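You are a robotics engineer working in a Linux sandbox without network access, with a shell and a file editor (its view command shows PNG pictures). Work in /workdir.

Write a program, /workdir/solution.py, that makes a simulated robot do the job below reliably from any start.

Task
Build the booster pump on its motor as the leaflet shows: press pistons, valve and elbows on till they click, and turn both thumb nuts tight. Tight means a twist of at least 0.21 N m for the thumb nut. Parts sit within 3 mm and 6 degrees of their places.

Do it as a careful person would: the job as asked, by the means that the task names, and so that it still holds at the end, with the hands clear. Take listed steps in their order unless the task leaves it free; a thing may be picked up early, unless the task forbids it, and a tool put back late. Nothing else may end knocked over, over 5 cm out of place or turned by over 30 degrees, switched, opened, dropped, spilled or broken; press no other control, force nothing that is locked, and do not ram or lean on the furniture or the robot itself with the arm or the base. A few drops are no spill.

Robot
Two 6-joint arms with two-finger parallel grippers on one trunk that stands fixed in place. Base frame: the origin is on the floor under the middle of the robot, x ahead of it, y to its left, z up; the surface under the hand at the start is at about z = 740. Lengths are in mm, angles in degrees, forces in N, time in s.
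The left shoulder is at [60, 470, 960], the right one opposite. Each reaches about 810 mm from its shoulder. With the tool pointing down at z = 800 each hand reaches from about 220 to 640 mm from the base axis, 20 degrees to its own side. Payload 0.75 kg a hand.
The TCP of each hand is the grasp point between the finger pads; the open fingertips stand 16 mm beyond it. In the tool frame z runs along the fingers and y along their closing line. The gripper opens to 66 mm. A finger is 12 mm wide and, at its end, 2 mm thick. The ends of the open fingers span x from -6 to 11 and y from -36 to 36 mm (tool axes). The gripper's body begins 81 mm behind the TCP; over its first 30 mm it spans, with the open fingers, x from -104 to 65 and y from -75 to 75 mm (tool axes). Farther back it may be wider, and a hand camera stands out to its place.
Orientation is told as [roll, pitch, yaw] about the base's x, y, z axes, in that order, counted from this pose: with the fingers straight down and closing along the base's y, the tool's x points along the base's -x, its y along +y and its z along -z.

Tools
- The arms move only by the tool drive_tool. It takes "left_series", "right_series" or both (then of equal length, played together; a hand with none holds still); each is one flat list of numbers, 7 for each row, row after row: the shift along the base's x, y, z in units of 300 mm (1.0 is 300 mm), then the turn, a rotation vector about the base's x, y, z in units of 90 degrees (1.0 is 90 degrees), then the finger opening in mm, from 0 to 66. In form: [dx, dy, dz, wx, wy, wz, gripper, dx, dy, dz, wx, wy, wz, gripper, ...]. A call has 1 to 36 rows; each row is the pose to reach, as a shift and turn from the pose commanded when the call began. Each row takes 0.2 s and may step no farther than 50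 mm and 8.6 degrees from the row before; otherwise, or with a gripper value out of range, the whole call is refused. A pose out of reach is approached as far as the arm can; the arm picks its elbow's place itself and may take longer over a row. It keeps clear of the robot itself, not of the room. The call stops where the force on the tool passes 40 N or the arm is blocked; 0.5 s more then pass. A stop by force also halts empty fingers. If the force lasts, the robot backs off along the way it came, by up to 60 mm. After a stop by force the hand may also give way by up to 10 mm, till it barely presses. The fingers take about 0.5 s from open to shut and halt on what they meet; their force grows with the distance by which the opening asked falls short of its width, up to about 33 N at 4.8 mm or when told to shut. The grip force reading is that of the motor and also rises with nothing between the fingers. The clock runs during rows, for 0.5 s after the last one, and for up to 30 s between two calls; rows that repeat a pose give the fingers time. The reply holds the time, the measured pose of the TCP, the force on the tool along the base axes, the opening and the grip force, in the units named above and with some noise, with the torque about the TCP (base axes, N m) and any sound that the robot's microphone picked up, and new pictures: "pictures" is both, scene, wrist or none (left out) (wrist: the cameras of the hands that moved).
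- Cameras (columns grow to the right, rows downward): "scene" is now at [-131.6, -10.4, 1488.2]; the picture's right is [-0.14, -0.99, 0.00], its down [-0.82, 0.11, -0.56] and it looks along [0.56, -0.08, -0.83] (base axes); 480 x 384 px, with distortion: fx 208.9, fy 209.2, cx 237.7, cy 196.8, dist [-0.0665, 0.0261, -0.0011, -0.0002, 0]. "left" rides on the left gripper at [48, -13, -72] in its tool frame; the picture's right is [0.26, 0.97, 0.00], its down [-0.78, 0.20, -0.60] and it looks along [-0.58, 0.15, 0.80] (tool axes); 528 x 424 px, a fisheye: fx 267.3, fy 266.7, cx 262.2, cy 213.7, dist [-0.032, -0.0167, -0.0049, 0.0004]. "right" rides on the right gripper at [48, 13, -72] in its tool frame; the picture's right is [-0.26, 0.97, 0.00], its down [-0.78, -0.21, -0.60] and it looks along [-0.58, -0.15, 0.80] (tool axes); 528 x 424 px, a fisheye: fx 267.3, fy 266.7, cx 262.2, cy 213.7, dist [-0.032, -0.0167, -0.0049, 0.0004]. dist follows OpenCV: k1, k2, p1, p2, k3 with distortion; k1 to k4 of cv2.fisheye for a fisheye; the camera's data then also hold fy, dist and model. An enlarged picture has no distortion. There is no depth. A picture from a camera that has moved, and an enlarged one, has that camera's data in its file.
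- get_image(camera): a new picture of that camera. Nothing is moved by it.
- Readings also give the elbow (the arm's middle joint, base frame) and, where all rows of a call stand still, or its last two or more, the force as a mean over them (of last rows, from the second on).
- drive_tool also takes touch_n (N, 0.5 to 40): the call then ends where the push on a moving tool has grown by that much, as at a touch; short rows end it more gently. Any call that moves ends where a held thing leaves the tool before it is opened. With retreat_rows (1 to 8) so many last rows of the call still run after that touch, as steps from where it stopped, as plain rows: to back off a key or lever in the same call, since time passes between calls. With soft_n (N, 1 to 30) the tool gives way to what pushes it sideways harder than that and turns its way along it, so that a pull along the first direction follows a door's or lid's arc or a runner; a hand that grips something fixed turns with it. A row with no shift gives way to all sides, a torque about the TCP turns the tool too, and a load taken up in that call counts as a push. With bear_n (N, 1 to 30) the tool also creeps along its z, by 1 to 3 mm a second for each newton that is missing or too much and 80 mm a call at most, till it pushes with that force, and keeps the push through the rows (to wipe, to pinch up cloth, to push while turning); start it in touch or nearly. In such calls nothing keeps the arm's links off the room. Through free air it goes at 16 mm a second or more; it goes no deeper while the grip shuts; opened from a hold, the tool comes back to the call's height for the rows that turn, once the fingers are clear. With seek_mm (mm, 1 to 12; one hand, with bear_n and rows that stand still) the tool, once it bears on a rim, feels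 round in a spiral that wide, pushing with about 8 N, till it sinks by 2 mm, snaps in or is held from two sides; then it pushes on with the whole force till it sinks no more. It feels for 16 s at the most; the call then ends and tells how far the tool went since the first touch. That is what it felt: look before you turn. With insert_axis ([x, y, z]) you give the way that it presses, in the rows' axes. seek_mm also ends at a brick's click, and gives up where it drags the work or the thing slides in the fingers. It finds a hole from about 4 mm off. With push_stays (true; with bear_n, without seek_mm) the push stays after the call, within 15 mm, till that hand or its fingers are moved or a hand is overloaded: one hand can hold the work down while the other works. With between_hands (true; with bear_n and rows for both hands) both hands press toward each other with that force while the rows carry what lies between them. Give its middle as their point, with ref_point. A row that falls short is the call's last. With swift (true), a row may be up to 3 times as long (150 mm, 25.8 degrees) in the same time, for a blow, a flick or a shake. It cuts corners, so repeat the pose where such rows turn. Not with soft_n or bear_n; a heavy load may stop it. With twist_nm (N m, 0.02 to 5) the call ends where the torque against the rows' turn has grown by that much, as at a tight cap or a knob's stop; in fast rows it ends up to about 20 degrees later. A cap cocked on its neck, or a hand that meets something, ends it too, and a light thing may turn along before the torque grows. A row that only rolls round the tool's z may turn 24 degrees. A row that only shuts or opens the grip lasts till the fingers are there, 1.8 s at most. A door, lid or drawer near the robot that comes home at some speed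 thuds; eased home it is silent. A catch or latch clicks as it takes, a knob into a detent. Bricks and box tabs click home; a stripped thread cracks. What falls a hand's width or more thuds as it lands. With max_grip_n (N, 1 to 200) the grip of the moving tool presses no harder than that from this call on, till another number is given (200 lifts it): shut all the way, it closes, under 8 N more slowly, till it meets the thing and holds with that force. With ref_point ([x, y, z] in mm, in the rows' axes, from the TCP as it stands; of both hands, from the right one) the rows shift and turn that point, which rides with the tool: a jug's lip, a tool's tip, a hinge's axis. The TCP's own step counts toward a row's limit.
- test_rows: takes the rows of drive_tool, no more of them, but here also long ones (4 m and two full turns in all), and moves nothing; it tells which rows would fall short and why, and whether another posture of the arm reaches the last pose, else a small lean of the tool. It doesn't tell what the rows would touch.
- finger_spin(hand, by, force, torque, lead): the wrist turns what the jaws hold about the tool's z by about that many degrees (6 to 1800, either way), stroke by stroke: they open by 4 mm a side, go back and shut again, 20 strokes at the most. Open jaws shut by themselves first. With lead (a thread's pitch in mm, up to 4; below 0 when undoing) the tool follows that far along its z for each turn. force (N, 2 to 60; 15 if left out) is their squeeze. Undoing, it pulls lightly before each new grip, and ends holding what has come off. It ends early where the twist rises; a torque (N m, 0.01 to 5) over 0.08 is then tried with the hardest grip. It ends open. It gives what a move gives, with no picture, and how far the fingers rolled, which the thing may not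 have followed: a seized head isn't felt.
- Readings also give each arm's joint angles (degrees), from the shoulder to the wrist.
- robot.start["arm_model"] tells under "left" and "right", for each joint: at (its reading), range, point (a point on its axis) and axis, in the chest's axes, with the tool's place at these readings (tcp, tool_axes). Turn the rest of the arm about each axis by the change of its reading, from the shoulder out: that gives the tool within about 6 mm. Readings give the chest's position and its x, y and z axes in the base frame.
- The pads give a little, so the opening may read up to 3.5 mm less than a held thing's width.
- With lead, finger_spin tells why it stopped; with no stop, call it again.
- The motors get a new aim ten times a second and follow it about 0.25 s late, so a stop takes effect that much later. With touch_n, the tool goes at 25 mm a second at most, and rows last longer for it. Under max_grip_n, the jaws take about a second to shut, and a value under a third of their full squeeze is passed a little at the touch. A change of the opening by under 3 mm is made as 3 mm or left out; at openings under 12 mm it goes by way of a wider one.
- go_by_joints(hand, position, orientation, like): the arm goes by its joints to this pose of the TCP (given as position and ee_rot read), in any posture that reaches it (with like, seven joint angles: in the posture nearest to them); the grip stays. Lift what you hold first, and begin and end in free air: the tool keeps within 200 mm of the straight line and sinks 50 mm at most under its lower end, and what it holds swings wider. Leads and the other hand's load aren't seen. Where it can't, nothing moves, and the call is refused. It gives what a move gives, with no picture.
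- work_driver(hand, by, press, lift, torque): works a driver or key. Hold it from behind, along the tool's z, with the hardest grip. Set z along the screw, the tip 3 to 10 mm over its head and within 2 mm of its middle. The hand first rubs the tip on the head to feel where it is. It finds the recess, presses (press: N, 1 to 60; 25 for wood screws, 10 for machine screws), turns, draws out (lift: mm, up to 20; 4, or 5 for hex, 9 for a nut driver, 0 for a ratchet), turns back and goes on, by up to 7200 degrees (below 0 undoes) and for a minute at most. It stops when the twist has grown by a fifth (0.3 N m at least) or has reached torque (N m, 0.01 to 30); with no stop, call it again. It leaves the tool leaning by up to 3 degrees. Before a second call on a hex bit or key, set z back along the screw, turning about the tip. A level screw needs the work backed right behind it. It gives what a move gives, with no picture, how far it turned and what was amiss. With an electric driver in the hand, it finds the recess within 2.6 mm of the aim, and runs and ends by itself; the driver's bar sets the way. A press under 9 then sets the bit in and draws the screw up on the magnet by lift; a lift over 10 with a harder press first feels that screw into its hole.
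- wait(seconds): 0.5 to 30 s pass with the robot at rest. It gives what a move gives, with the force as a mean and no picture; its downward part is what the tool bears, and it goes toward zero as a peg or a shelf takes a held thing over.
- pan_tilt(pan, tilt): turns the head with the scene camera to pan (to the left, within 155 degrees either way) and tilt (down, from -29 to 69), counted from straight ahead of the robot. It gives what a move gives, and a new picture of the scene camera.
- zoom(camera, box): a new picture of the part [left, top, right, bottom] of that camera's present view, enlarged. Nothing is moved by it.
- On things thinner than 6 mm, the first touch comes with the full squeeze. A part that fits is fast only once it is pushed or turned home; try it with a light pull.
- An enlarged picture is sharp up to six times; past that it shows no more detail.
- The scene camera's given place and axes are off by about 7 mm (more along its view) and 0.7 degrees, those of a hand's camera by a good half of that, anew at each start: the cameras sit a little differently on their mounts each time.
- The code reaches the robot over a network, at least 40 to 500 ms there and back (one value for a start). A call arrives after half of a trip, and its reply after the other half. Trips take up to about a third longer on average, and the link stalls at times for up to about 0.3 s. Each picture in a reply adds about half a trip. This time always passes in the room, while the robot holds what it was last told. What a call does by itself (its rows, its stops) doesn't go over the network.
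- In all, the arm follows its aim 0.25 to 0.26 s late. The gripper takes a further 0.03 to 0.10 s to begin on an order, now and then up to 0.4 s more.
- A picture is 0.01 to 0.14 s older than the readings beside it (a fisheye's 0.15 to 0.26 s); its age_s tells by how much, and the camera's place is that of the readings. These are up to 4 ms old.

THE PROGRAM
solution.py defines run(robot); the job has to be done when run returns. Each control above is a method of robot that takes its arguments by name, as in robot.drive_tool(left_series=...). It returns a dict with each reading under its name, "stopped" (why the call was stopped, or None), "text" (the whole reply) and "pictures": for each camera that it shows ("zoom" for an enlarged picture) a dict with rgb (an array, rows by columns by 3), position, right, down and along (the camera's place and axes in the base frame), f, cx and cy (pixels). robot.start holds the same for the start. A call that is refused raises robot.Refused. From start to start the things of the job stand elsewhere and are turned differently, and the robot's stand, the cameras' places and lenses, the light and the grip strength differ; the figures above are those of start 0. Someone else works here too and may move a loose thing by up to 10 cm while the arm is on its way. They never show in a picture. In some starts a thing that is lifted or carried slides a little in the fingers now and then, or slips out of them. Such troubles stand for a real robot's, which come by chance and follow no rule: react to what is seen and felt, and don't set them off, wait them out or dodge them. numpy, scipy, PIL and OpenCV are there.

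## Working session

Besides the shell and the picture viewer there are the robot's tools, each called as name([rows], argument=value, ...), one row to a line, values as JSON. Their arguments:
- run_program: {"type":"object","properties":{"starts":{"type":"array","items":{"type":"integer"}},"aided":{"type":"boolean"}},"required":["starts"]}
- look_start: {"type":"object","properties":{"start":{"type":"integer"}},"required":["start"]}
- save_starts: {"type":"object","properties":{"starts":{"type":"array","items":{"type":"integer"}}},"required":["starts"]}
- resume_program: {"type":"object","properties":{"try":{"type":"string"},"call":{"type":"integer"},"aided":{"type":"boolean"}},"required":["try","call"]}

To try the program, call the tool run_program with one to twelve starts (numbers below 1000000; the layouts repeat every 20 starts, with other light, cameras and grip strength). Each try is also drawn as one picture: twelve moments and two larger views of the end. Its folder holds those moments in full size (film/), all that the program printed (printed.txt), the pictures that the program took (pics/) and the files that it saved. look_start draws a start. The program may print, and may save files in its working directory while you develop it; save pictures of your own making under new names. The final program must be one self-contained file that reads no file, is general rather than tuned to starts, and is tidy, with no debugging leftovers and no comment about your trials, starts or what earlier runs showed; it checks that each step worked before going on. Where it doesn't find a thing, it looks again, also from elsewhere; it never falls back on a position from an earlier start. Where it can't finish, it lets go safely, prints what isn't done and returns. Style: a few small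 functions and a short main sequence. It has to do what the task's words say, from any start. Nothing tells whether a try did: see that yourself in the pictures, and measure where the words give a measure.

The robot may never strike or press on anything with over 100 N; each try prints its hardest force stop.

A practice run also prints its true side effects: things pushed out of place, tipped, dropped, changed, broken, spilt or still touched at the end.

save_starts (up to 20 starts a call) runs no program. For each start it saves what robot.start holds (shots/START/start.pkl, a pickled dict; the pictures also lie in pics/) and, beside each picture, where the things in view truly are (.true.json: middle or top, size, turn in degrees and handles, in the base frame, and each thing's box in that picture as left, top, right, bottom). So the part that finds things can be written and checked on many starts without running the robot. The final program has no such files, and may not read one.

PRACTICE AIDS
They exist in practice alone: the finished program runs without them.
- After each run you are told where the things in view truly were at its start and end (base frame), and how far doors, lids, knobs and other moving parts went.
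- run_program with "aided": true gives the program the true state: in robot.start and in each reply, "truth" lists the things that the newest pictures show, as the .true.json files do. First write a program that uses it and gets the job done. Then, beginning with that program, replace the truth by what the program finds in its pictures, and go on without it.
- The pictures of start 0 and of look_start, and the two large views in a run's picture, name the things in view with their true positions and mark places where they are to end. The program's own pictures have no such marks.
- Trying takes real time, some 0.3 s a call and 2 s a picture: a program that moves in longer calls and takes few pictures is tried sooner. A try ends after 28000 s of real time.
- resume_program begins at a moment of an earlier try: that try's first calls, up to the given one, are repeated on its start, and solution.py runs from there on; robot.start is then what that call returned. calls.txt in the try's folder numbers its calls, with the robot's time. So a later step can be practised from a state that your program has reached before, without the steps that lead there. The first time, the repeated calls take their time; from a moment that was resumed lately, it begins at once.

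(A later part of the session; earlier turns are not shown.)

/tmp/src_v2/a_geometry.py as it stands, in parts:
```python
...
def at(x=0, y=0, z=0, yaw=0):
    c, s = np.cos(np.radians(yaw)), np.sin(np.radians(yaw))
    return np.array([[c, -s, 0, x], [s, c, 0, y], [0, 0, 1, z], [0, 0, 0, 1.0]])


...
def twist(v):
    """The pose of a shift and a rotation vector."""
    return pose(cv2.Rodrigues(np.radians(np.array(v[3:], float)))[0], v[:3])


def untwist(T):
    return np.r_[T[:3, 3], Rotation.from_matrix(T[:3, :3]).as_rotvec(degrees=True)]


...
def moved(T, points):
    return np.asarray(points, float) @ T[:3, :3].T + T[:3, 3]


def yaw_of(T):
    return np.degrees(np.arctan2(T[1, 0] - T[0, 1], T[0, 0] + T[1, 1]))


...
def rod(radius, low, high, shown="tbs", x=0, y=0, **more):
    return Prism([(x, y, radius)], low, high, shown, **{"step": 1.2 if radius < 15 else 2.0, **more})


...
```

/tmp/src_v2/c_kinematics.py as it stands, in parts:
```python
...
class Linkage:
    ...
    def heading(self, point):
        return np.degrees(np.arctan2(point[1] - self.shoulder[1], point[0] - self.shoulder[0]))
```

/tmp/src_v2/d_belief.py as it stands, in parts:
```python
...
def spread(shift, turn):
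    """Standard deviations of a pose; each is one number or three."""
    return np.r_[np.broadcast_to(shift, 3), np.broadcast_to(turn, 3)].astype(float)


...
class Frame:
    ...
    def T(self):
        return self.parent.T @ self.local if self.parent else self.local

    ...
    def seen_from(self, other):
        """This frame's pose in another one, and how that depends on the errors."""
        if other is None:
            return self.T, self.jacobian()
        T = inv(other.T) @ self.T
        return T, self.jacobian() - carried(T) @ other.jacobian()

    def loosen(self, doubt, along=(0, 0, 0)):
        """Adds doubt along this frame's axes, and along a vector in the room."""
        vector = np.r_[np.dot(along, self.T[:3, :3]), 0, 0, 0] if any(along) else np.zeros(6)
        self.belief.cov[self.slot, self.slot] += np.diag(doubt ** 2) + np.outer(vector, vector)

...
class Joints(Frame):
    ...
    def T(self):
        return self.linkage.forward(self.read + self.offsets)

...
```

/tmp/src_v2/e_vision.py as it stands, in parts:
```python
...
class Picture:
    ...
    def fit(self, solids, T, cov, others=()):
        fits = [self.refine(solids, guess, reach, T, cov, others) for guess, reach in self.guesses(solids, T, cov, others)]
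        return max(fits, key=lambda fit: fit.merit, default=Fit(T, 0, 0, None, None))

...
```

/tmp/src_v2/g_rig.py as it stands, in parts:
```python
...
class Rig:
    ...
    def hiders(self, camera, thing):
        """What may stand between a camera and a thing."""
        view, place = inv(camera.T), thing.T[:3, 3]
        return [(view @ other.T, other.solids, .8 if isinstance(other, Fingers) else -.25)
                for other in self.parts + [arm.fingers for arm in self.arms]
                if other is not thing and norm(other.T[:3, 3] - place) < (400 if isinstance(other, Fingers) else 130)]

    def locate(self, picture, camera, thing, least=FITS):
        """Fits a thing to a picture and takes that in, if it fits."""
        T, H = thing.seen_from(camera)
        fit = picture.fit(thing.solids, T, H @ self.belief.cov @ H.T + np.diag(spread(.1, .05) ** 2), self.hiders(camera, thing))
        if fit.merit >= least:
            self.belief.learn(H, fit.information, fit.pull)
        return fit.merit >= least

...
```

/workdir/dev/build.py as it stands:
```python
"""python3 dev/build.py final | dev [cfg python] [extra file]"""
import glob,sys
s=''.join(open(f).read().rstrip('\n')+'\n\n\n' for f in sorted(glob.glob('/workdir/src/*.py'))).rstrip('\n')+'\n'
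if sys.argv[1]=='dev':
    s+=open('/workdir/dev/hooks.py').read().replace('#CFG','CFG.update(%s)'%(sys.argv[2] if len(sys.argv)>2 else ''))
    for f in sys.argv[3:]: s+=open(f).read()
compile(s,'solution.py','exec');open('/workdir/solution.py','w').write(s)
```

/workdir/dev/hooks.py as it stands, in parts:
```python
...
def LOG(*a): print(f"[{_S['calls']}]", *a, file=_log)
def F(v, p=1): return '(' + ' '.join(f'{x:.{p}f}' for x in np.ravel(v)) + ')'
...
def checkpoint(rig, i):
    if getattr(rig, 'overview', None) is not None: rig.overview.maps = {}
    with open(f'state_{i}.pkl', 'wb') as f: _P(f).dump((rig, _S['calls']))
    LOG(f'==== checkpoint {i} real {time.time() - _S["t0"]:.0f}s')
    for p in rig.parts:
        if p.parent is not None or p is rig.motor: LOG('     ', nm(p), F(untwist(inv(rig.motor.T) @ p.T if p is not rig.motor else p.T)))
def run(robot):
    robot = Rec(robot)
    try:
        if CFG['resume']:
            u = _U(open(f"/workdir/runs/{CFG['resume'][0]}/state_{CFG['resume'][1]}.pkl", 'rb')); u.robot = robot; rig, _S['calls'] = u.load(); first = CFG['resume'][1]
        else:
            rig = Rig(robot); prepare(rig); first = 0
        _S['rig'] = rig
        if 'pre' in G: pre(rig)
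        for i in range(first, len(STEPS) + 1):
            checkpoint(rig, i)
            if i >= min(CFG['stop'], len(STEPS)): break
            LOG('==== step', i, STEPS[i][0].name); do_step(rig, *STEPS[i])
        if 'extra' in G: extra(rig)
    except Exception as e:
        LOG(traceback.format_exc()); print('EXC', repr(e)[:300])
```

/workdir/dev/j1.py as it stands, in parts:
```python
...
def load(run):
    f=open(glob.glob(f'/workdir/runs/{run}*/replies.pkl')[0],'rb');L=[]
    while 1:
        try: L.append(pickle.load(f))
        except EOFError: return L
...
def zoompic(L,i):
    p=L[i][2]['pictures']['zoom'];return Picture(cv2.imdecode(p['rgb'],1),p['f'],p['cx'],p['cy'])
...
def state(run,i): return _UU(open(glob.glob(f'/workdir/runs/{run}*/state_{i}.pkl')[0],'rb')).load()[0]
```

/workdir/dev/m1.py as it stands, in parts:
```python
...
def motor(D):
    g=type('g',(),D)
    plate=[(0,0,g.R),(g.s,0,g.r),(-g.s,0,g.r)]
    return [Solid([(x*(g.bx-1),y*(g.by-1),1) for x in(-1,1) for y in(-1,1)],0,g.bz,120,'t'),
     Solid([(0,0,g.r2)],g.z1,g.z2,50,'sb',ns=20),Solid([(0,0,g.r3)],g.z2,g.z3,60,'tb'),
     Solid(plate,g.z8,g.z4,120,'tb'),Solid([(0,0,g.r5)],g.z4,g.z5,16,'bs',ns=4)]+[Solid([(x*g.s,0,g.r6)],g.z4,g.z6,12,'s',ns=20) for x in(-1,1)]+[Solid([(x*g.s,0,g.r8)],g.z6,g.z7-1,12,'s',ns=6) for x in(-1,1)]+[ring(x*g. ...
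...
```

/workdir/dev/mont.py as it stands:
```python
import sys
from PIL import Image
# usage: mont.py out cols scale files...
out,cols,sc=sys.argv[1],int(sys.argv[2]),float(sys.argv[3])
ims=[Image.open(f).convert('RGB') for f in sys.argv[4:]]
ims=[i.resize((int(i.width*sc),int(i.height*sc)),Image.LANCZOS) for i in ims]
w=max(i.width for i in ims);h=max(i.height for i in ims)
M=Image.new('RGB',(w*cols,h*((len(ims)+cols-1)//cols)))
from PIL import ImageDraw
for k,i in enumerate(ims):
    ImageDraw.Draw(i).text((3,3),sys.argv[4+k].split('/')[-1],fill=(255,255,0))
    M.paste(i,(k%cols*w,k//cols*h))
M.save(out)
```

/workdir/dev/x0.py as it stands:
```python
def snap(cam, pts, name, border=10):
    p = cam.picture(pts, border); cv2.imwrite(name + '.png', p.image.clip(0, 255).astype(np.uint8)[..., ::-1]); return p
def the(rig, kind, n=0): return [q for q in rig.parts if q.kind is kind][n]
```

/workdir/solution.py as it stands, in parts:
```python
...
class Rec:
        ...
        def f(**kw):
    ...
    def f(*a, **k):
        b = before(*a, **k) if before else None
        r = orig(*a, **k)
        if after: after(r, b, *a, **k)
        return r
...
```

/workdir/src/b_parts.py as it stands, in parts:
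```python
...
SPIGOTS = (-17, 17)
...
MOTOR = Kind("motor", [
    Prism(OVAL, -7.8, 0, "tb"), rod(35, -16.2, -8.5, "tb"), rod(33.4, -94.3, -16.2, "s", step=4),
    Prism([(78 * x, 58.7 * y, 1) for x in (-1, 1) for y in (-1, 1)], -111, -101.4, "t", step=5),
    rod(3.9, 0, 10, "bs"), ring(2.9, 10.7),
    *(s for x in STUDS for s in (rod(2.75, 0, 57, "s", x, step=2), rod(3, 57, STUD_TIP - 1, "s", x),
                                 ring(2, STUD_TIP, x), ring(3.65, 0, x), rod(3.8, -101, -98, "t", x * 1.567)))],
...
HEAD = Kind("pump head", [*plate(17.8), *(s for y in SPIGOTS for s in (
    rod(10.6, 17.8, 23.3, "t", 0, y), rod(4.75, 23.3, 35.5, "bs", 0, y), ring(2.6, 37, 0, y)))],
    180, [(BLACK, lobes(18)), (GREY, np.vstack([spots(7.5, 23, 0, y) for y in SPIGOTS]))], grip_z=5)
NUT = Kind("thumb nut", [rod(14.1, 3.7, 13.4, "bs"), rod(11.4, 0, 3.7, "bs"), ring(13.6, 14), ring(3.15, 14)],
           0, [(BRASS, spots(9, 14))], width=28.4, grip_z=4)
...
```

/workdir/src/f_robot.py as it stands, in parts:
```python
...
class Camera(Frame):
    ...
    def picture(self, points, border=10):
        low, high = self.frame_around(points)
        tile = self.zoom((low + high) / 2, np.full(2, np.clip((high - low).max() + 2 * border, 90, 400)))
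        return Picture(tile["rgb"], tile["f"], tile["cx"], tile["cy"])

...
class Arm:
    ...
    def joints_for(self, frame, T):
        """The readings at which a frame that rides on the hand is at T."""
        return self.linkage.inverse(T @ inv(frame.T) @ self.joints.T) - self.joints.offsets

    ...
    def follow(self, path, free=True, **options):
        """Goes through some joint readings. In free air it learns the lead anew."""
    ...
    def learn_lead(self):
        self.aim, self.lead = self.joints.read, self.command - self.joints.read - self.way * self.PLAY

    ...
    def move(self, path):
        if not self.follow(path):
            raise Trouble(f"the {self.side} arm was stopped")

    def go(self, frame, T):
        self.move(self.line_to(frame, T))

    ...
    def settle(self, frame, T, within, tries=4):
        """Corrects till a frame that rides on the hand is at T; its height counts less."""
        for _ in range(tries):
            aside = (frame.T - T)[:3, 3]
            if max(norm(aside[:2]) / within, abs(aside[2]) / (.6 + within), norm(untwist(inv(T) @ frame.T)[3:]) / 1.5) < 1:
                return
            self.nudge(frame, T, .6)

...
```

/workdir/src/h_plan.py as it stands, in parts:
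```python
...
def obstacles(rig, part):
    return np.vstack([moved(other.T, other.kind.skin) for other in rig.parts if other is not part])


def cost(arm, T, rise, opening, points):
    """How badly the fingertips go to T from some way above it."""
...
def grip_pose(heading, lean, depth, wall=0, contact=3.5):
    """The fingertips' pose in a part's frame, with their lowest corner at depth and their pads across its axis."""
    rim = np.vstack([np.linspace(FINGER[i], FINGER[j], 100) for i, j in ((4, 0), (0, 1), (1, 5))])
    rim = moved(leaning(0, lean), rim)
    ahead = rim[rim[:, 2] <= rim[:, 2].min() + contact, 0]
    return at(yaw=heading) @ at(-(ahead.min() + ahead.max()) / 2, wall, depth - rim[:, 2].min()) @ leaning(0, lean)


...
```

```bash
cd /workdir && cat > dev/x1.py <<'EOF'
def sweep(rig, arm, nut, centre, lean):
    grip, points = grip_pose(0, lean, 5), obstacles(rig, nut)
    headings = arm.linkage.heading(centre) + np.arange(150, -151, -10)
    free = [cost(arm, at(*centre, h) @ grip, 13, 42, points) < 9 for h in headings]
    return max(([h for h, _ in run] for ok, run in itertools.groupby(zip(headings, free), key=lambda each: each[1]) if ok), key=len, default=[])
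def extra(rig):
    arm=rig.right;nut=the(rig,NUT);support=rig.motor;lean=30;fingers=arm.fingers
    hs=sweep(rig,arm,nut,nut.T[:3,3],lean);grip=grip_pose(0,lean,5)
    def P(h,dz=0): return at(*moved(support.T,[42,0,nut.local[2,3]+dz]),h)@grip
    def arc(a,b,step=6): return [arm.joints_for(fingers,P(h)) for h in np.linspace(a,b,int(abs(a-b)/step)+2)[1:]]
    here=hs[len(hs)//2]
    arm.go(fingers,at(z=25)@fingers.T);arm.go(fingers,P(here,25));arm.go(fingers,P(here));
    for k in range(9):
        arm.move(arc(here,hs[0]));arm.settle(fingers,P(hs[0]),1)
        arm.grip(0)
        ok=True
        for a,b in zip(np.linspace(hs[0],hs[-1],3),np.linspace(hs[0],hs[-1],3)[1:]):
            ok=ok and arm.follow(arc(a,b),free=False,twist_nm=.2)
        here=yaw_of(fingers.T@inv(grip))
        LOG('stroke',k,ok,hs[0]-here,F((fingers.T-P(here))[:3,3]))
        arm.grip(42);arm.learn_lead()
        nut.loosen(spread((.1,.1,1),0))
        pic=rig.left.camera.picture(moved(nut.T,NUT.skin),15);rig.locate(pic,rig.left.camera,support);rig.locate(pic,rig.left.camera,nut,.3)
        pic=arm.camera.picture(moved(nut.T,NUT.skin),15);rig.locate(pic,arm.camera,nut,.3)
        LOG('nut',F(nut.local[:3,3]))
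        if not ok: break
    rig.x=dict(here=here);checkpoint(rig,14)
EOF
sed -i 's/for i in range(first, len(STEPS) + 1):/for i in range(min(first, len(STEPS)), len(STEPS) + 1):/' dev/hooks.py
python3 dev/build.py dev "stop=12,resume=('031_start0',13)" dev/x0.py dev/x1.py;  python3 dev/mont.py /tmp/m.jpg 3 0.85 runs/031_start0/fit_06{18,37,41}.jpg
```

```text
(no output)
```

resume_program(try="031_start0", call=641)

```text
start 0: the program ran to its end; ended at 1138 s after 102 calls; force stops 0; side effects: bp nut1 is still touched; picture: runs/032_start0/film.png
truly, at the start (base frame, mm): pump motor middle [400.0, 9.0, 832.0], turned -31.0 degrees; cam bearing middle [345.0, -252.0, 750.0], turned 2.0 degrees; wobble plate middle [484.0, -285.0, 752.0], turned 2.0 degrees; drive housing middle [312.0, 335.0, 754.0], turned 1.0 degrees; diaphragm middle [314.0, 231.0, 756.0], turned 1.0 degrees; valve plate middle [438.0, 337.0, 754.0], turned 1.0 degrees; head gasket middle [440.0, 233.0, 753.0], turned 1.0 degrees; pump head middle [452.0, -212.0, 762.0], turned 2.0 degrees; piston middle [293.0, -202.0, 749.0], turned -88.0 degrees; piston middle [295.0, -254.0, 749.0], turned -88.0 degrees; piston middle [297.0, -306.0, 749.0], turned -88.0 degrees; piston middle [299.0, -358.0, 749.0], turned -88.0 degrees; outlet valve middle [343.0, -200.0, 750.0], turned -88.0 degrees; thumb nut middle [347.0, -304.0, 751.0], turned 92.0 degrees; pump elbow middle [410.0, -293.0, 761.0], turned -88.0 degrees; thumb nut middle [349.0, -356.0, 751.0], turned 92.0 degrees
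truly, at the end (base frame, mm): pump motor middle [402.0, -1.0, 832.0], turned -32.0 degrees; drive housing middle [403.0, -1.0, 862.0], turned -32.0 degrees; diaphragm middle [402.0, -1.0, 876.0], turned -32.0 degrees; valve plate middle [403.0, -1.0, 885.0], turned -32.0 degrees; head gasket middle [403.0, -1.0, 892.0], turned -32.0 degrees; pump head middle [403.0, -1.0, 911.0], turned -32.0 degrees; thumb nut middle [347.0, -304.0, 751.0], turned 92.0 degrees; pump elbow middle [410.0, -293.0, 761.0], turned -88.0 degrees; thumb nut middle [438.0, -23.0, 922.0], turned -158.0 degrees; pump elbow middle [442.0, -350.0, 761.0], turned -88.0 degrees; pump leaflet middle [683.0, 62.0, 873.0], turned -92.0 degrees; pump plate tray middle [374.0, 286.0, 748.0], turned -89.0 degrees; pump fittings tray middle [394.0, -277.0, 748.0], turned -88.0 degrees
```

View /tmp/m.jpg

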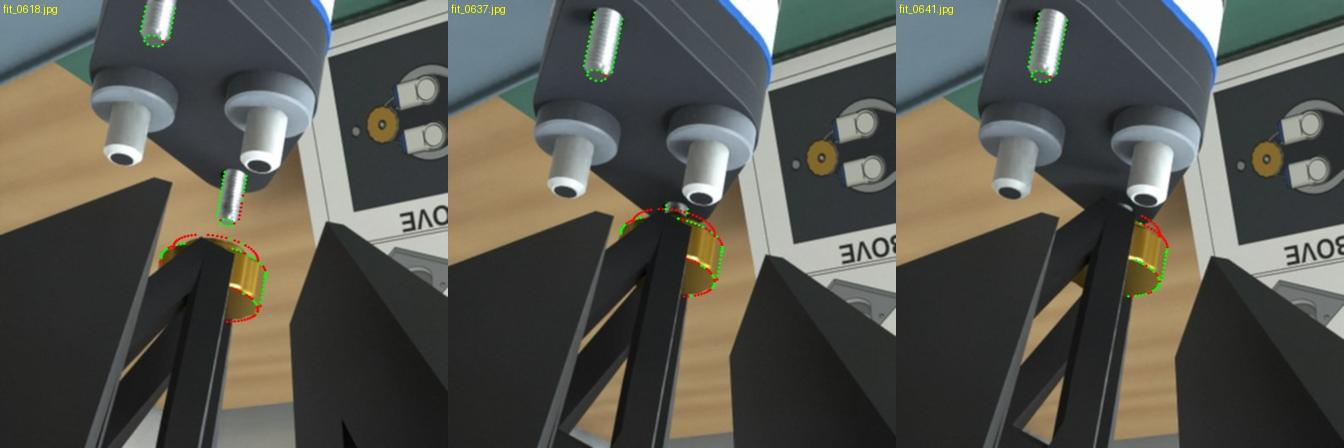

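```bash
cd /workdir && grep -v "^\[[0-9]*\]       " runs/032_start0/log.txt | sed -E 's/ to \([^)]*\)//; s/ t[0-9]+//; s/   fit//; s/ +/ /g; s/ sd \(.*//; s/\{.twist.*/T/; s/Fingers //; s/ rot \([^)]*\)//' | cut -c1-140 | head -75
```

```text
[641] ==== checkpoint 12 real 168s
[642] R n3 err (-0.4 0.2 -7.7) F (0.7 0.2 -2.3) M (0.11 -0.05 -0.01) g 41.8 q (52 38 55 -5 69 1) 
[643] R n5 err (0.1 1.0 2.2) F (3.8 5.4 0.3) M (-0.07 0.05 -0.02) g 41.8 q (52 30 69 -5 52 -1) 
[644] R n4 err (0.8 -0.1 10.6) F (0.3 1.3 1.6) M (-0.08 0.02 0.00) g 41.8 q (52 30 73 -4 48 -2) 
[645] R n11 tips (439.5 -2.8 922.2) F (-4.8 -4.2 -0.3) M (0.01 -0.07 0.00) g 41.8 q (42 46 48 26 79 -76) 
[646] R n1 err (0.9 -0.1 -0.7) F (0.4 1.0 -0.4) M (0.04 -0.09 -0.04) g 41.8 q (42 46 47 26 79 -76) 
[647] R n1 err (0.6 0.1 -0.6) F (2.3 2.3 -0.6) M (0.04 0.02 -0.02) g 41.8 q (42 46 47 26 79 -76) 
[648] R n1 err (0.3 0.3 -0.6) F (1.3 1.3 -0.7) M (0.08 -0.06 -0.03) g 41.8 q (42 46 47 26 79 -76) 
[649] R n1 err (-1.6 -1.3 -1.4) F (-0.8 -1.6 -1.6) M (0.06 -0.08 -0.04) g 41.8 q (42 46 48 26 80 -76) 
[650] R n3 tips (438.6 -5.7 922.4) F (2.9 3.2 0.6) M (-0.02 0.04 0.05) g 26.2 q (42 46 47 26 80 -76) 
[651] R n11 tips (440.7 -6.0 921.8) F (0.1 0.8 1.6) M (0.09 0.38 0.02) g 25.8 q (52 31 74 -5 47 -1) T
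[652] R n11 tips (442.3 -7.3 922.0) F (-4.9 -9.8 -3.9) M (0.45 -0.11 0.11) g 26.2 q (61 47 45 -34 81 71) T
[652] stroke 0 True 120.17633686788544 (0.1 -0.3 -1.4)
[653] R n3 tips (443.0 -5.3 926.0) F (-0.9 -2.5 -0.4) M (0.04 0.03 0.01) g 42.2 q (62 47 44 -35 82 70) 
[654] p654 left motor ok sh 0.94 me 0.94 n 33 d (-0.2 -0.3 0.1 -0.0 0.0 -0.0)
[654] p654 left thumb nut ok sh 0.54 me 0.53 n 142 d (-0.4 -0.2 -0.1 -0.1 0.1 0.3)
[655] p655 right thumb nut ok sh 0.47 me 0.46 n 162 d (-0.2 -0.3 0.8 -0.1 0.1 0.2)
[655] nut (42.3 -0.1 64.7)
[656] R n21 tips (441.1 -4.9 930.3) F (-5.3 -4.8 0.8) M (0.03 -0.09 -0.04) g 42.2 q (42 44 51 27 76 -74) 
[657] R n1 err (-0.4 0.5 2.5) F (-1.0 0.1 1.3) M (0.02 -0.06 -0.06) g 42.2 q (42 44 51 27 77 -76) 
[658] R n1 err (-1.1 -0.7 -1.2) F (0.6 0.7 1.3) M (-0.04 0.10 0.02) g 42.2 q (42 44 51 26 77 -77) 
[659] R n1 err (0.1 0.3 -1.2) F (1.6 1.0 0.0) M (-0.08 0.01 0.04) g 42.2 q (42 44 51 26 76 -77) 
[660] R n1 err (-0.3 0.1 -1.1) F (-1.1 -1.0 -0.7) M (0.06 -0.09 -0.05) g 42.2 q (42 44 51 26 76 -78) 
[661] R n3 tips (438.2 -4.5 922.0) F (2.7 2.7 1.5) M (0.01 -0.01 -0.01) g 27.7 q (42 44 51 26 76 -78) 
[662] R n11 tips (441.7 -4.9 921.5) F (0.8 0.4 0.0) M (0.14 0.27 0.04) g 27.7 q (52 32 73 -6 48 -0) T
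[663] R n11 tips (443.7 -7.7 921.9) F (-4.3 -7.9 -3.8) M (0.36 -0.12 0.06) g 27.7 q (61 48 45 -35 82 71) T
[663] stroke 1 True 120.33950844039478 (1.5 -0.7 -1.4)
[664] R n3 tips (443.8 -7.5 922.8) F (-2.0 -3.7 -1.0) M (0.01 0.03 -0.04) g 41.4 q (61 48 45 -35 82 71) 
[665] p665 left motor ok sh 0.94 me 0.94 n 33 d (0.1 -0.0 0.0 -0.0 -0.0 -0.0)
[665] p665 left thumb nut ok sh 0.50 me 0.50 n 132 d (-0.1 -0.0 -0.3 -0.1 0.1 0.1)
[666] p666 right thumb nut ok sh 0.49 me 0.48 n 162 d (-0.5 -0.1 0.9 -0.0 0.1 -0.1)
[666] nut (42.1 -0.1 64.5)
[667] R n21 tips (441.6 -3.8 933.0) F (-5.2 -3.7 -1.2) M (0.02 -0.06 -0.04) g 41.4 q (42 44 50 26 76 -74) 
[668] R n1 err (-0.0 -0.9 -0.0) F (-2.9 -2.9 -0.7) M (0.10 -0.01 -0.03) g 41.4 q (42 45 50 26 77 -76) 
[669] R n1 err (-1.2 -0.6 -1.7) F (-4.8 -4.0 0.4) M (0.01 0.07 0.02) g 41.4 q (42 45 50 26 77 -76) 
[670] R n1 err (0.9 0.7 0.8) F (-1.7 -1.7 -1.1) M (0.00 -0.05 -0.01) g 41.4 q (42 45 50 26 77 -77) 
[671] R n1 err (0.2 -0.1 -1.5) F (1.2 1.3 -0.1) M (0.08 -0.03 -0.02) g 41.4 q (42 45 50 26 77 -77) 
[672] R n3 tips (438.3 -4.6 921.5) F (2.2 2.2 -0.6) M (0.06 -0.04 -0.03) g 27.7 q (42 45 50 26 77 -77) 
[673] R n11 tips (441.6 -5.1 920.6) F (3.4 3.3 -0.3) M (0.11 0.33 0.03) g 27.7 q (52 32 73 -5 47 -1) T
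[674] R n11 tips (442.9 -8.1 920.9) F (-4.3 -8.8 -1.2) M (0.42 0.04 0.05) g 27.7 q (61 47 45 -34 81 71) T
[674] stroke 2 True 120.52865874025227 (0.7 -1.0 -2.2)
[675] R n3 tips (442.7 -5.1 924.7) F (-3.2 -5.2 -0.7) M (0.07 0.01 0.05) g 41.8 q (62 47 45 -35 82 71) 
[676] p676 left motor ok sh 0.91 me 0.91 n 34 d (0.1 -0.1 0.1 -0.0 -0.0 0.0)
[676] p676 left thumb nut ok sh 0.49 me 0.48 n 133 d (-0.1 -0.1 -0.4 -0.0 0.0 0.0)
[677] p677 right thumb nut ok sh 0.51 me 0.51 n 162 d (0.2 -0.5 0.6 -0.1 -0.0 -0.1)
[677] nut (42.1 -0.2 64.1)
[678] R n21 tips (440.4 -4.6 931.2) F (-4.8 -3.7 -0.1) M (0.05 -0.10 -0.06) g 41.8 q (42 44 50 26 77 -74) 
[679] R n1 err (0.5 -1.0 0.3) F (-1.6 -1.3 0.5) M (0.01 -0.07 -0.08) g 41.8 q (42 45 50 26 77 -76) 
[680] R n1 err (-0.3 0.5 -0.3) F (-0.2 -0.5 0.7) M (-0.01 0.08 0.02) g 41.8 q (42 45 50 26 77 -77) 
[681] R n1 err (0.0 0.5 -1.3) F (-0.1 0.4 -0.8) M (0.01 -0.04 -0.01) g 41.8 q (42 45 50 26 77 -77) 
[682] R n1 err (-0.3 0.2 -1.5) F (4.1 3.7 0.3) M (0.00 -0.03 -0.04) g 41.8 q (42 45 50 26 77 -77) 
[683] R n3 tips (438.0 -4.2 921.2) F (2.0 2.7 0.4) M (0.11 -0.10 -0.02) g 26.2 q (42 45 50 26 77 -78) 
[684] R n11 tips (441.8 -5.2 920.8) F (4.4 5.7 0.2) M (0.21 0.37 -0.01) g 25.8 q (52 31 74 -6 47 -0) T
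[685] R n11 tips (443.2 -9.4 921.2) F (-3.2 -6.8 -3.0) M (0.52 0.04 0.10) g 26.2 q (61 47 46 -34 81 72) T
[685] stroke 3 True 120.8999395770169 (1.1 -2.3 -1.5)
[686] R n3 tips (442.7 -8.4 922.2) F (-2.0 -5.2 -2.2) M (0.07 -0.03 0.05) g 42.2 q (61 47 45 -35 81 71) 
[687] p687 left motor ok sh 0.91 me 0.91 n 35 d (0.1 -0.3 0.3 -0.0 -0.0 -0.0)
[687] p687 left thumb nut ok sh 0.41 me 0.41 n 120 d (-0.1 -0.1 -0.3 0.0 -0.0 -0.0)
[688] p688 right thumb nut ok sh 0.47 me 0.45 n 162 d (-0.4 -1.4 0.6 -0.1 0.1 -0.3)
[688] nut (42.2 -0.4 63.8)
[689] R n21 tips (442.8 -4.2 931.6) F (-4.8 -4.7 -0.5) M (0.04 -0.09 -0.05) g 42.2 q (42 44 50 26 77 -74) 
[690] R n1 err (-0.6 0.3 0.2) F (-1.7 -1.8 0.2) M (-0.02 -0.05 -0.01) g 42.2 q (42 45 50 26 78 -76) 
[691] R n1 err (-1.4 -0.8 -1.6) F (-2.0 -1.2 0.0) M (0.02 0.02 0.01) g 42.2 q (42 45 49 26 78 -76) 
[692] R n1 err (0.0 0.1 -0.8) F (0.4 1.0 -0.7) M (-0.06 0.10 0.06) g 42.2 q (42 45 49 26 78 -77) 
[693] R n3 tips (437.9 -3.1 921.7) F (-0.8 -1.2 0.5) M (-0.05 0.16 0.00) g 27.4 q (42 45 50 26 77 -77) 
[694] R n11 tips (444.2 -3.5 921.3) F (5.8 6.0 -2.5) M (0.23 0.27 0.04) g 26.2 q (52 32 73 -6 46 -1) T
[695] R n11 tips (447.1 -12.1 921.4) F (-4.7 -11.3 -4.1) M (0.39 -0.07 0.11) g 26.2 q (61 47 47 -34 80 71) T
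[695] stroke 4 True 120.44757528125494 (5.0 -5.0 -1.0)
[696] R n3 tips (442.2 -4.4 926.8) F (-3.4 -5.8 0.0) M (0.11 0.01 0.10) g 42.2 q (62 47 46 -35 80 71) 
[697] p697 left motor ok sh 0.92 me 0.89 n 37 d (0.3 -0.7 0.8 -0.1 -0.1 -0.0)
[697] p697 left thumb nut BAD sh 0.26 me 0.26 n 136 d (-0.1 0.0 -0.9 0.0 -0.0 -0.0)
[698] p698 right thumb nut ok sh 0.45 me 0.33 n 161 d (-0.8 -3.6 0.7 -0.1 0.0 -0.3)
[698] nut (42.5 -0.7 64.4)
[699] R n21 tips (443.7 -2.5 927.8) F (-5.4 -4.6 -0.7) M (0.01 -0.03 -0.01) g 42.2 q (42 45 48 27 77 -75) 
[700] R n1 err (1.6 -0.8 2.2) F (-1.1 -1.5 0.0) M (0.05 -0.08 -0.08) g 42.2 q (42 45 48 27 79 -76) 
```

```bash
cd /workdir && grep -v "^\[[0-9]*\]       " runs/032_start0/log.txt | sed -E 's/ to \([^)]*\)//; s/ t[0-9]+//; s/   fit//; s/ +/ /g; s/ sd \(.*//; s/\{.twist.*/T/; s/Fingers //; s/ rot \([^)]*\)//; s/ q \([^)]*\)//' | cut -c1-140 | tail -n +76 | grep -v "n1 err\|n21\|thumb nut"; cat > /tmp/a.py <<'EOF'
import sys;sys.path.insert(0,'/workdir/dev')
from j1 import *
L=load('032');rig=state('031',13);head=[p for p in rig.parts if p.kind is HEAD][0]
cam=rig.left.camera;S=MOTOR.solids+[rod(r,a+40,b+40,s,0,y) for y in SPIGOTS for r,a,b,s in ((10.6,17.8,23.3,'t'),(4.75,23.3,35.5,'bs'))]
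T=rig.motor.seen_from(cam)[0];T0=T
for i,(n,kw,o) in enumerate(L):
    if n=='zoom' and kw['camera']=='left':
        p=zoompic(L,i);f=p.fit(S,T,np.diag(spread((2,2,.05),(.02,.02,.5))**2),rig.hiders(cam,rig.motor));d=untwist(inv(T0)@f.T);d[:3]=rig.motor.T[:3,:3]@d[:3];print(641+i,round(f.share,2),d);T=f.T
EOF
python3 /tmp/a.py
```

```text
[704] R n3 tips (435.5 -2.1 922.7) F (2.2 1.0 2.3) M (-0.10 0.19 0.04) g 25.8 
[705] R n11 tips (445.8 -5.2 921.8) F (10.9 9.2 -2.1) M (0.25 0.27 0.02) g 26.2 T
[706] R n11 tips (450.6 -16.3 922.4) F (-3.7 -11.2 -3.9) M (0.33 -0.09 0.12) g 26.2 T
[706] stroke 5 True 120.70039687010367 (8.7 -9.1 -0.6)
[707] R n3 tips (445.0 -8.7 927.5) F (-2.1 -4.0 1.9) M (-0.09 0.12 -0.14) g 42.6 
[708] p708 left motor ok sh 0.68 me 0.68 n 34 d (-0.1 -0.1 -0.0 -0.0 0.0 -0.0)
[709] nut (42.5 -0.7 64.4)
[714] STOPPED stopped in row 3 (right hand): the held thing left the tool; the commanded pose is now the measured one
[714] TEXT stopped in row 3 (right hand): the held thing left the tool; the commanded pose is now the measured one
[714] R n3 tips (427.8 5.5 924.7) F (1.5 1.3 -0.5) M (-0.06 -0.01 0.04) g 0.0 
[715] R n11 tips (432.0 2.6 924.3) F (3.9 8.0 2.3) M (-0.05 0.06 -0.01) g 0.0 T
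[716] R n11 tips (434.1 -0.4 925.3) F (-2.6 -3.3 -1.2) M (0.11 0.00 0.10) g 0.0 T
[716] stroke 6 True 118.2926986216088 (-7.8 6.7 2.4)
[717] R n3 tips (428.1 5.4 927.1) F (-3.7 -0.4 1.8) M (0.03 -0.05 0.04) g 41.4 
[718] p718 left motor ok sh 0.59 me 0.59 n 34 d (0.0 -0.1 0.0 -0.0 -0.0 -0.0)
[719] nut (42.5 -0.7 64.4)
[721] R n20 tips (446.4 -16.3 921.0) F (-5.8 -3.2 -0.6) M (0.03 -0.11 -0.03) g 41.8 
[726] R n3 tips (428.6 5.8 924.8) F (1.1 4.5 -0.6) M (0.06 0.01 -0.06) g 0.0 
[727] R n11 tips (433.1 2.9 925.2) F (3.1 6.4 1.1) M (-0.01 0.07 -0.03) g 0.0 T
[728] R n11 tips (434.0 0.0 924.4) F (-1.9 -3.5 -0.9) M (0.12 -0.04 0.08) g 0.0 T
[728] stroke 7 True 118.60188728248292 (-8.0 7.1 1.4)
[729] R n3 tips (425.2 6.6 925.0) F (-4.3 0.7 3.1) M (0.00 -0.02 -0.04) g 42.2 
[730] p730 left motor BAD sh 0.44 me 0.44 n 34 d (-0.4 -0.4 0.0 -0.0 0.0 -0.0)
[731] nut (42.5 -0.7 64.4)
[733] R n20 tips (448.1 -16.4 921.5) F (-6.0 -3.7 -1.2) M (0.03 -0.08 -0.05) g 42.6 
[738] R n3 tips (428.9 4.5 924.6) F (-1.8 0.3 1.9) M (0.08 -0.07 -0.10) g 0.0 
[739] R n11 tips (436.1 2.8 925.1) F (2.6 6.6 0.6) M (0.03 -0.01 -0.02) g 0.0 T
[740] R n11 tips (438.3 -1.6 925.3) F (-1.4 -1.9 -0.8) M (0.13 -0.06 0.06) g 0.0 T
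[740] stroke 8 True 119.10777701014378 (-3.7 5.6 2.3)
[741] R n3 tips (427.5 7.2 926.0) F (-3.6 1.4 2.7) M (0.06 0.01 0.03) g 42.2 
[742] p742 left motor BAD sh 0.31 me 0.30 n 34 d (0.7 0.7 -0.1 0.1 -0.0 0.1)
[743] nut (42.5 -0.7 64.4)
[743] ==== checkpoint 14 real 1295s
654 0.81 [ 1.44 -2.63  0.01 -0.   -0.   -0.62]
665 0.8 [ 1.45 -2.58  0.01 -0.01 -0.   -0.63]
676 0.81 [ 1.39 -2.66  0.01 -0.01 -0.   -0.72]
687 0.85 [ 1.43 -3.41  0.01 -0.01 -0.   -1.22]
697 0.86 [ 1.96 -5.19  0.02 -0.01 -0.   -1.98]
708 0.73 [ 2.26 -8.92  0.03 -0.01 -0.   -3.86]
718 0.76 [ 2.3  -8.67  0.03 -0.01 -0.   -4.46]
730 0.82 [ 2.29 -8.63  0.03 -0.02  0.   -3.78]
742 0.51 [  3.11 -11.02   0.03  -0.02   0.    -2.97]
```

```bash
cd /workdir
cat > dev/x1.py <<'EOF'
def sweep(rig, arm, nut, centre, lean):
    grip, points = grip_pose(0, lean, 5), obstacles(rig, nut)
    headings = arm.linkage.heading(centre) + np.arange(150, -151, -10)
    free = [cost(arm, at(*centre, h) @ grip, 13, 42, points) < 9 for h in headings]
    return max(([h for h, _ in run] for ok, run in itertools.groupby(zip(headings, free), key=lambda each: each[1]) if ok), key=len, default=[])
def extra(rig):
    arm=rig.right;nut=the(rig,NUT);support=rig.motor;lean=30;fingers=arm.fingers
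    hs=sweep(rig,arm,nut,nut.T[:3,3],lean);grip=grip_pose(0,lean,5)
    cam=rig.left.camera;M0=support.T
    def peek(tag):
        pic=cam.picture(moved(M0,MOTOR.skin),5);T=support.seen_from(cam)[0]
        f=pic.fit(MOTOR.solids,T,np.diag(spread(2,1)**2),rig.hiders(cam,support));X=cam.T@f.T@at(z=-111)
        LOG('MOTOR',tag,f'{f.share:.2f}',F((X-M0@at(z=-111))[:3,3],2),F(untwist(X@inv(M0))[3:],2),'stud',F(moved(cam.T@f.T,[42,0,70])-moved(M0,[42,0,70]),2))
    def P(h,dz=0): return at(*moved(support.T,[42,0,nut.local[2,3]+dz]),h)@grip
    def arc(a,b,step=6): return [arm.joints_for(fingers,P(h)) for h in np.linspace(a,b,int(abs(a-b)/step)+2)[1:]]
    here=hs[len(hs)//2]
    arm.go(fingers,at(z=25)@fingers.T);arm.go(fingers,P(here,25));arm.go(fingers,P(here));
    peek('start')
    for k in range(4):
        arm.move(arc(here,hs[0]));arm.settle(fingers,P(hs[0]),1)
        arm.grip(0);peek('grip')
        for a,b in zip(np.linspace(hs[0],hs[-1],4),np.linspace(hs[0],hs[-1],4)[1:]):
            arm.follow(arc(a,b),free=False);LOG('   off',F((fingers.T-P(b))[:3,3]),F(untwist(fingers.T@inv(P(b)))[3:]));peek(f'{b:.0f}')
        here=yaw_of(fingers.T@inv(grip))
        arm.grip(42);arm.learn_lead();peek('open');nut.local[2,3]-=.33
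EOF
python3 dev/build.py dev "stop=12,resume=('031_start0',13)" dev/x0.py dev/x1.py
```

```text
(no output)
```

resume_program(try="031_start0", call=641)

```text
start 0: the program ran to its end; ended at 1043 s after 63 calls; force stops 0; side effects: none; picture: runs/033_start0/film.png
truly, at the start (base frame, mm): pump motor middle [400.0, 9.0, 832.0], turned -31.0 degrees; cam bearing middle [345.0, -252.0, 750.0], turned 2.0 degrees; wobble plate middle [484.0, -285.0, 752.0], turned 2.0 degrees; drive housing middle [312.0, 335.0, 754.0], turned 1.0 degrees; diaphragm middle [314.0, 231.0, 756.0], turned 1.0 degrees; valve plate middle [438.0, 337.0, 754.0], turned 1.0 degrees; head gasket middle [440.0, 233.0, 753.0], turned 1.0 degrees; pump head middle [452.0, -212.0, 762.0], turned 2.0 degrees; piston middle [293.0, -202.0, 749.0], turned -88.0 degrees; piston middle [295.0, -254.0, 749.0], turned -88.0 degrees; piston middle [297.0, -306.0, 749.0], turned -88.0 degrees; piston middle [299.0, -358.0, 749.0], turned -88.0 degrees; outlet valve middle [343.0, -200.0, 750.0], turned -88.0 degrees; thumb nut middle [347.0, -304.0, 751.0], turned 92.0 degrees; pump elbow middle [410.0, -293.0, 761.0], turned -88.0 degrees; thumb nut middle [349.0, -356.0, 751.0], turned 92.0 degrees
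truly, at the end (base frame, mm): pump motor middle [400.0, 9.0, 832.0], turned -31.0 degrees; drive housing middle [400.0, 9.0, 862.0], turned -31.0 degrees; diaphragm middle [400.0, 9.0, 876.0], turned -31.0 degrees; valve plate middle [400.0, 9.0, 885.0], turned -31.0 degrees; head gasket middle [401.0, 9.0, 892.0], turned -31.0 degrees; pump head middle [400.0, 8.0, 911.0], turned -31.0 degrees; thumb nut middle [347.0, -304.0, 751.0], turned 92.0 degrees; pump elbow middle [410.0, -293.0, 761.0], turned -88.0 degrees; thumb nut middle [436.0, -13.0, 923.0], turned -76.0 degrees; pump elbow middle [442.0, -350.0, 761.0], turned -88.0 degrees; pump leaflet middle [683.0, 62.0, 873.0], turned -92.0 degrees; pump fittings tray middle [394.0, -277.0, 748.0], turned -88.0 degrees; pump plate tray middle [374.0, 286.0, 748.0], turned -89.0 degrees
```

```bash
cd /workdir && cat > dev/s2.sh <<'EOF'
#!/bin/bash
grep -v "^\[[0-9]*\]       " /workdir/runs/$1*/log.txt | sed -E 's/ to \([^)]*\)//; s/ t[0-9]+//; s/   fit//; s/ +/ /g; s/ sd \(.*//; s/\{.twist.*/T/; s/\{.max_grip.*/G/; s/Fingers //; s/ rot \([^)]*\)//; s/ q \([^)]*\)//' | cut -c1-140
EOF
chmod +x dev/s2.sh; dev/s2.sh 033 | grep -v "n1 err\|n21"
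```

```text
[641] ==== checkpoint 12 real 1s
[642] R n3 err (-0.5 0.0 -8.9) F (0.3 0.4 -3.1) M (0.07 -0.06 0.02) g 41.8 
[643] R n5 err (1.0 0.6 3.8) F (2.9 5.8 -0.2) M (-0.13 -0.01 -0.04) g 41.8 
[644] R n4 err (0.4 0.4 9.4) F (0.4 -0.2 2.1) M (-0.08 0.07 0.00) g 41.8 
[645] MOTOR start 0.78 (-0.01 -0.74 0.33) (-0.17 -0.01 -0.01) stud (-0.06 -0.20 0.40)
[646] R n11 tips (438.8 -3.7 923.0) F (-5.0 -3.7 -0.7) M (0.06 -0.09 -0.02) g 41.8 
[649] R n3 tips (438.3 -3.6 923.0) F (-1.9 -2.3 3.2) M (-0.04 -0.17 0.01) g 26.2 
[650] MOTOR grip 0.79 (0.13 -0.75 0.29) (-0.17 -0.02 0.06) stud (0.10 -0.16 0.36)
[651] R n7 tips (440.7 -3.7 922.3) F (4.8 4.9 1.8) M (0.14 0.42 0.04) g 25.8 
[651] off (0.3 0.4 -1.0) (0.1 -0.5 -0.4)
[652] MOTOR 71 0.79 (0.05 -0.57 0.61) (-0.16 -0.05 0.11) stud (-0.08 -0.00 0.70)
[653] R n7 tips (442.7 -5.3 922.4) F (-0.7 -1.1 -3.1) M (0.49 0.06 0.07) g 25.8 
[653] off (0.8 -0.1 -1.0) (-0.4 -1.0 -0.1)
[654] MOTOR 31 0.79 (0.02 -0.62 0.51) (-0.15 -0.04 0.09) stud (-0.07 -0.09 0.59)
[655] R n7 tips (443.5 -7.2 922.3) F (-3.5 -7.9 -2.0) M (0.52 -0.06 0.12) g 25.8 
[655] off (1.3 -0.2 -1.0) (-1.7 -0.9 -0.0)
[656] MOTOR -9 0.81 (0.10 -0.64 0.44) (-0.17 -0.05 0.10) stud (-0.03 -0.03 0.53)
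[657] R n3 tips (442.4 -5.0 924.6) F (-3.2 -6.5 0.3) M (0.12 -0.02 0.08) g 42.2 
[658] MOTOR open 0.80 (-0.02 -0.53 0.59) (-0.16 -0.04 0.08) stud (-0.12 0.01 0.67)
[664] R n3 tips (438.8 -4.5 922.9) F (-3.2 -3.6 2.9) M (0.13 -0.04 -0.03) g 27.7 
[665] MOTOR grip 0.84 (0.20 -0.65 0.33) (-0.16 -0.04 0.08) stud (0.10 -0.10 0.42)
[666] R n7 tips (440.4 -4.6 922.5) F (1.8 1.9 3.8) M (0.03 0.25 0.06) g 27.7 
[666] off (-0.1 -0.5 -0.5) (-0.1 -0.6 -0.1)
[667] MOTOR 71 0.81 (0.19 -0.54 0.43) (-0.15 -0.04 0.13) stud (0.11 0.02 0.51)
[668] R n7 tips (441.7 -6.0 922.5) F (-2.2 -3.2 -0.4) M (0.40 0.10 0.09) g 27.7 
[668] off (-0.2 -0.8 -0.5) (-0.6 -1.3 -0.0)
[669] MOTOR 31 0.78 (0.22 -0.92 0.33) (-0.17 -0.06 -0.04) stud (0.02 -0.40 0.43)
[670] R n7 tips (442.6 -7.2 922.1) F (-6.0 -9.4 -0.8) M (0.39 -0.04 0.07) g 27.7 
[670] off (0.4 -0.1 -0.9) (-2.3 -0.9 0.2)
[671] MOTOR -9 0.82 (0.33 -0.78 0.37) (-0.18 -0.05 -0.01) stud (0.15 -0.20 0.47)
[672] R n3 tips (443.2 -7.5 922.4) F (-2.1 -2.9 0.6) M (-0.07 0.11 -0.07) g 41.8 
[673] MOTOR open 0.77 (0.37 -0.98 0.25) (-0.18 -0.06 -0.01) stud (0.18 -0.43 0.35)
[675] R n20 tips (441.0 -5.8 927.3) F (-4.1 -4.0 -1.3) M (0.02 -0.09 -0.06) g 41.8 
[680] R n3 tips (438.3 -3.8 923.7) F (1.4 1.1 1.0) M (-0.05 0.06 0.02) g 27.7 
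[681] MOTOR grip 0.80 (0.29 -0.86 0.40) (-0.15 -0.04 0.01) stud (0.17 -0.39 0.48)
[682] R n7 tips (440.6 -3.9 923.0) F (3.8 4.0 2.7) M (0.01 0.35 0.06) g 27.7 
[682] off (0.1 0.2 0.3) (0.1 -0.7 -0.4)
[683] MOTOR 71 0.79 (0.30 -0.81 0.50) (-0.15 -0.06 0.01) stud (0.13 -0.34 0.59)
[684] R n7 tips (442.8 -5.4 923.0) F (-0.3 -2.0 0.7) M (0.29 0.10 0.06) g 27.7 
[684] off (0.9 -0.2 0.3) (-0.6 -1.5 0.1)
[685] MOTOR 31 0.78 (0.05 -0.53 0.75) (-0.11 -0.02 0.11) stud (0.02 -0.12 0.80)
[686] R n7 tips (445.8 -7.9 922.8) F (-3.5 -7.5 -0.2) M (0.35 -0.08 0.11) g 26.2 
[686] off (3.6 -0.9 0.2) (-2.2 -1.3 0.3)
[687] MOTOR -9 0.80 (0.39 -0.69 0.39) (-0.10 -0.05 0.08) stud (0.27 -0.31 0.45)
[688] R n3 tips (441.9 -4.6 923.2) F (-1.8 -3.2 -0.7) M (0.02 -0.02 0.03) g 42.2 
[689] MOTOR open 0.81 (0.34 -0.85 0.33) (-0.14 -0.02 0.07) stud (0.30 -0.36 0.39)
[690] R n20 tips (441.5 -5.7 926.6) F (-5.0 -4.3 -1.4) M (0.06 -0.10 -0.04) g 42.2 
[695] R n3 tips (438.7 -4.1 920.8) F (-1.2 -3.0 1.8) M (0.00 -0.01 0.03) g 27.4 
[696] MOTOR grip 0.81 (0.47 -0.82 0.30) (-0.15 -0.05 0.07) stud (0.35 -0.30 0.38)
[697] R n7 tips (440.3 -4.6 920.2) F (4.9 4.5 2.0) M (0.03 0.21 0.05) g 27.4 
[697] off (-0.2 -0.4 -2.2) (-0.0 -0.7 -0.0)
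[698] MOTOR 71 0.80 (0.35 -0.77 0.40) (-0.12 -0.03 0.03) stud (0.26 -0.38 0.46)
[699] R n7 tips (440.5 -6.8 919.8) F (0.4 -1.6 -3.8) M (0.45 -0.02 0.11) g 26.2 
[699] off (-1.4 -1.5 -2.6) (-0.8 -0.6 0.0)
[700] MOTOR 31 0.79 (0.24 -0.76 0.50) (-0.11 -0.04 0.04) stud (0.14 -0.38 0.56)
[701] R n7 tips (441.1 -7.1 919.9) F (-4.0 -7.5 -2.9) M (0.48 -0.16 0.10) g 26.2 
[701] off (-1.1 -0.1 -2.4) (-1.8 -0.8 0.1)
[702] MOTOR -9 0.79 (0.38 -0.77 0.35) (-0.14 -0.03 0.07) stud (0.33 -0.29 0.42)
[703] R n3 tips (441.9 -6.0 922.9) F (-2.3 -4.7 -0.3) M (0.06 -0.05 0.07) g 42.2 
[704] MOTOR open 0.80 (0.38 -0.36 0.52) (0.03 -0.06 -0.10) stud (0.14 -0.52 0.55)
```

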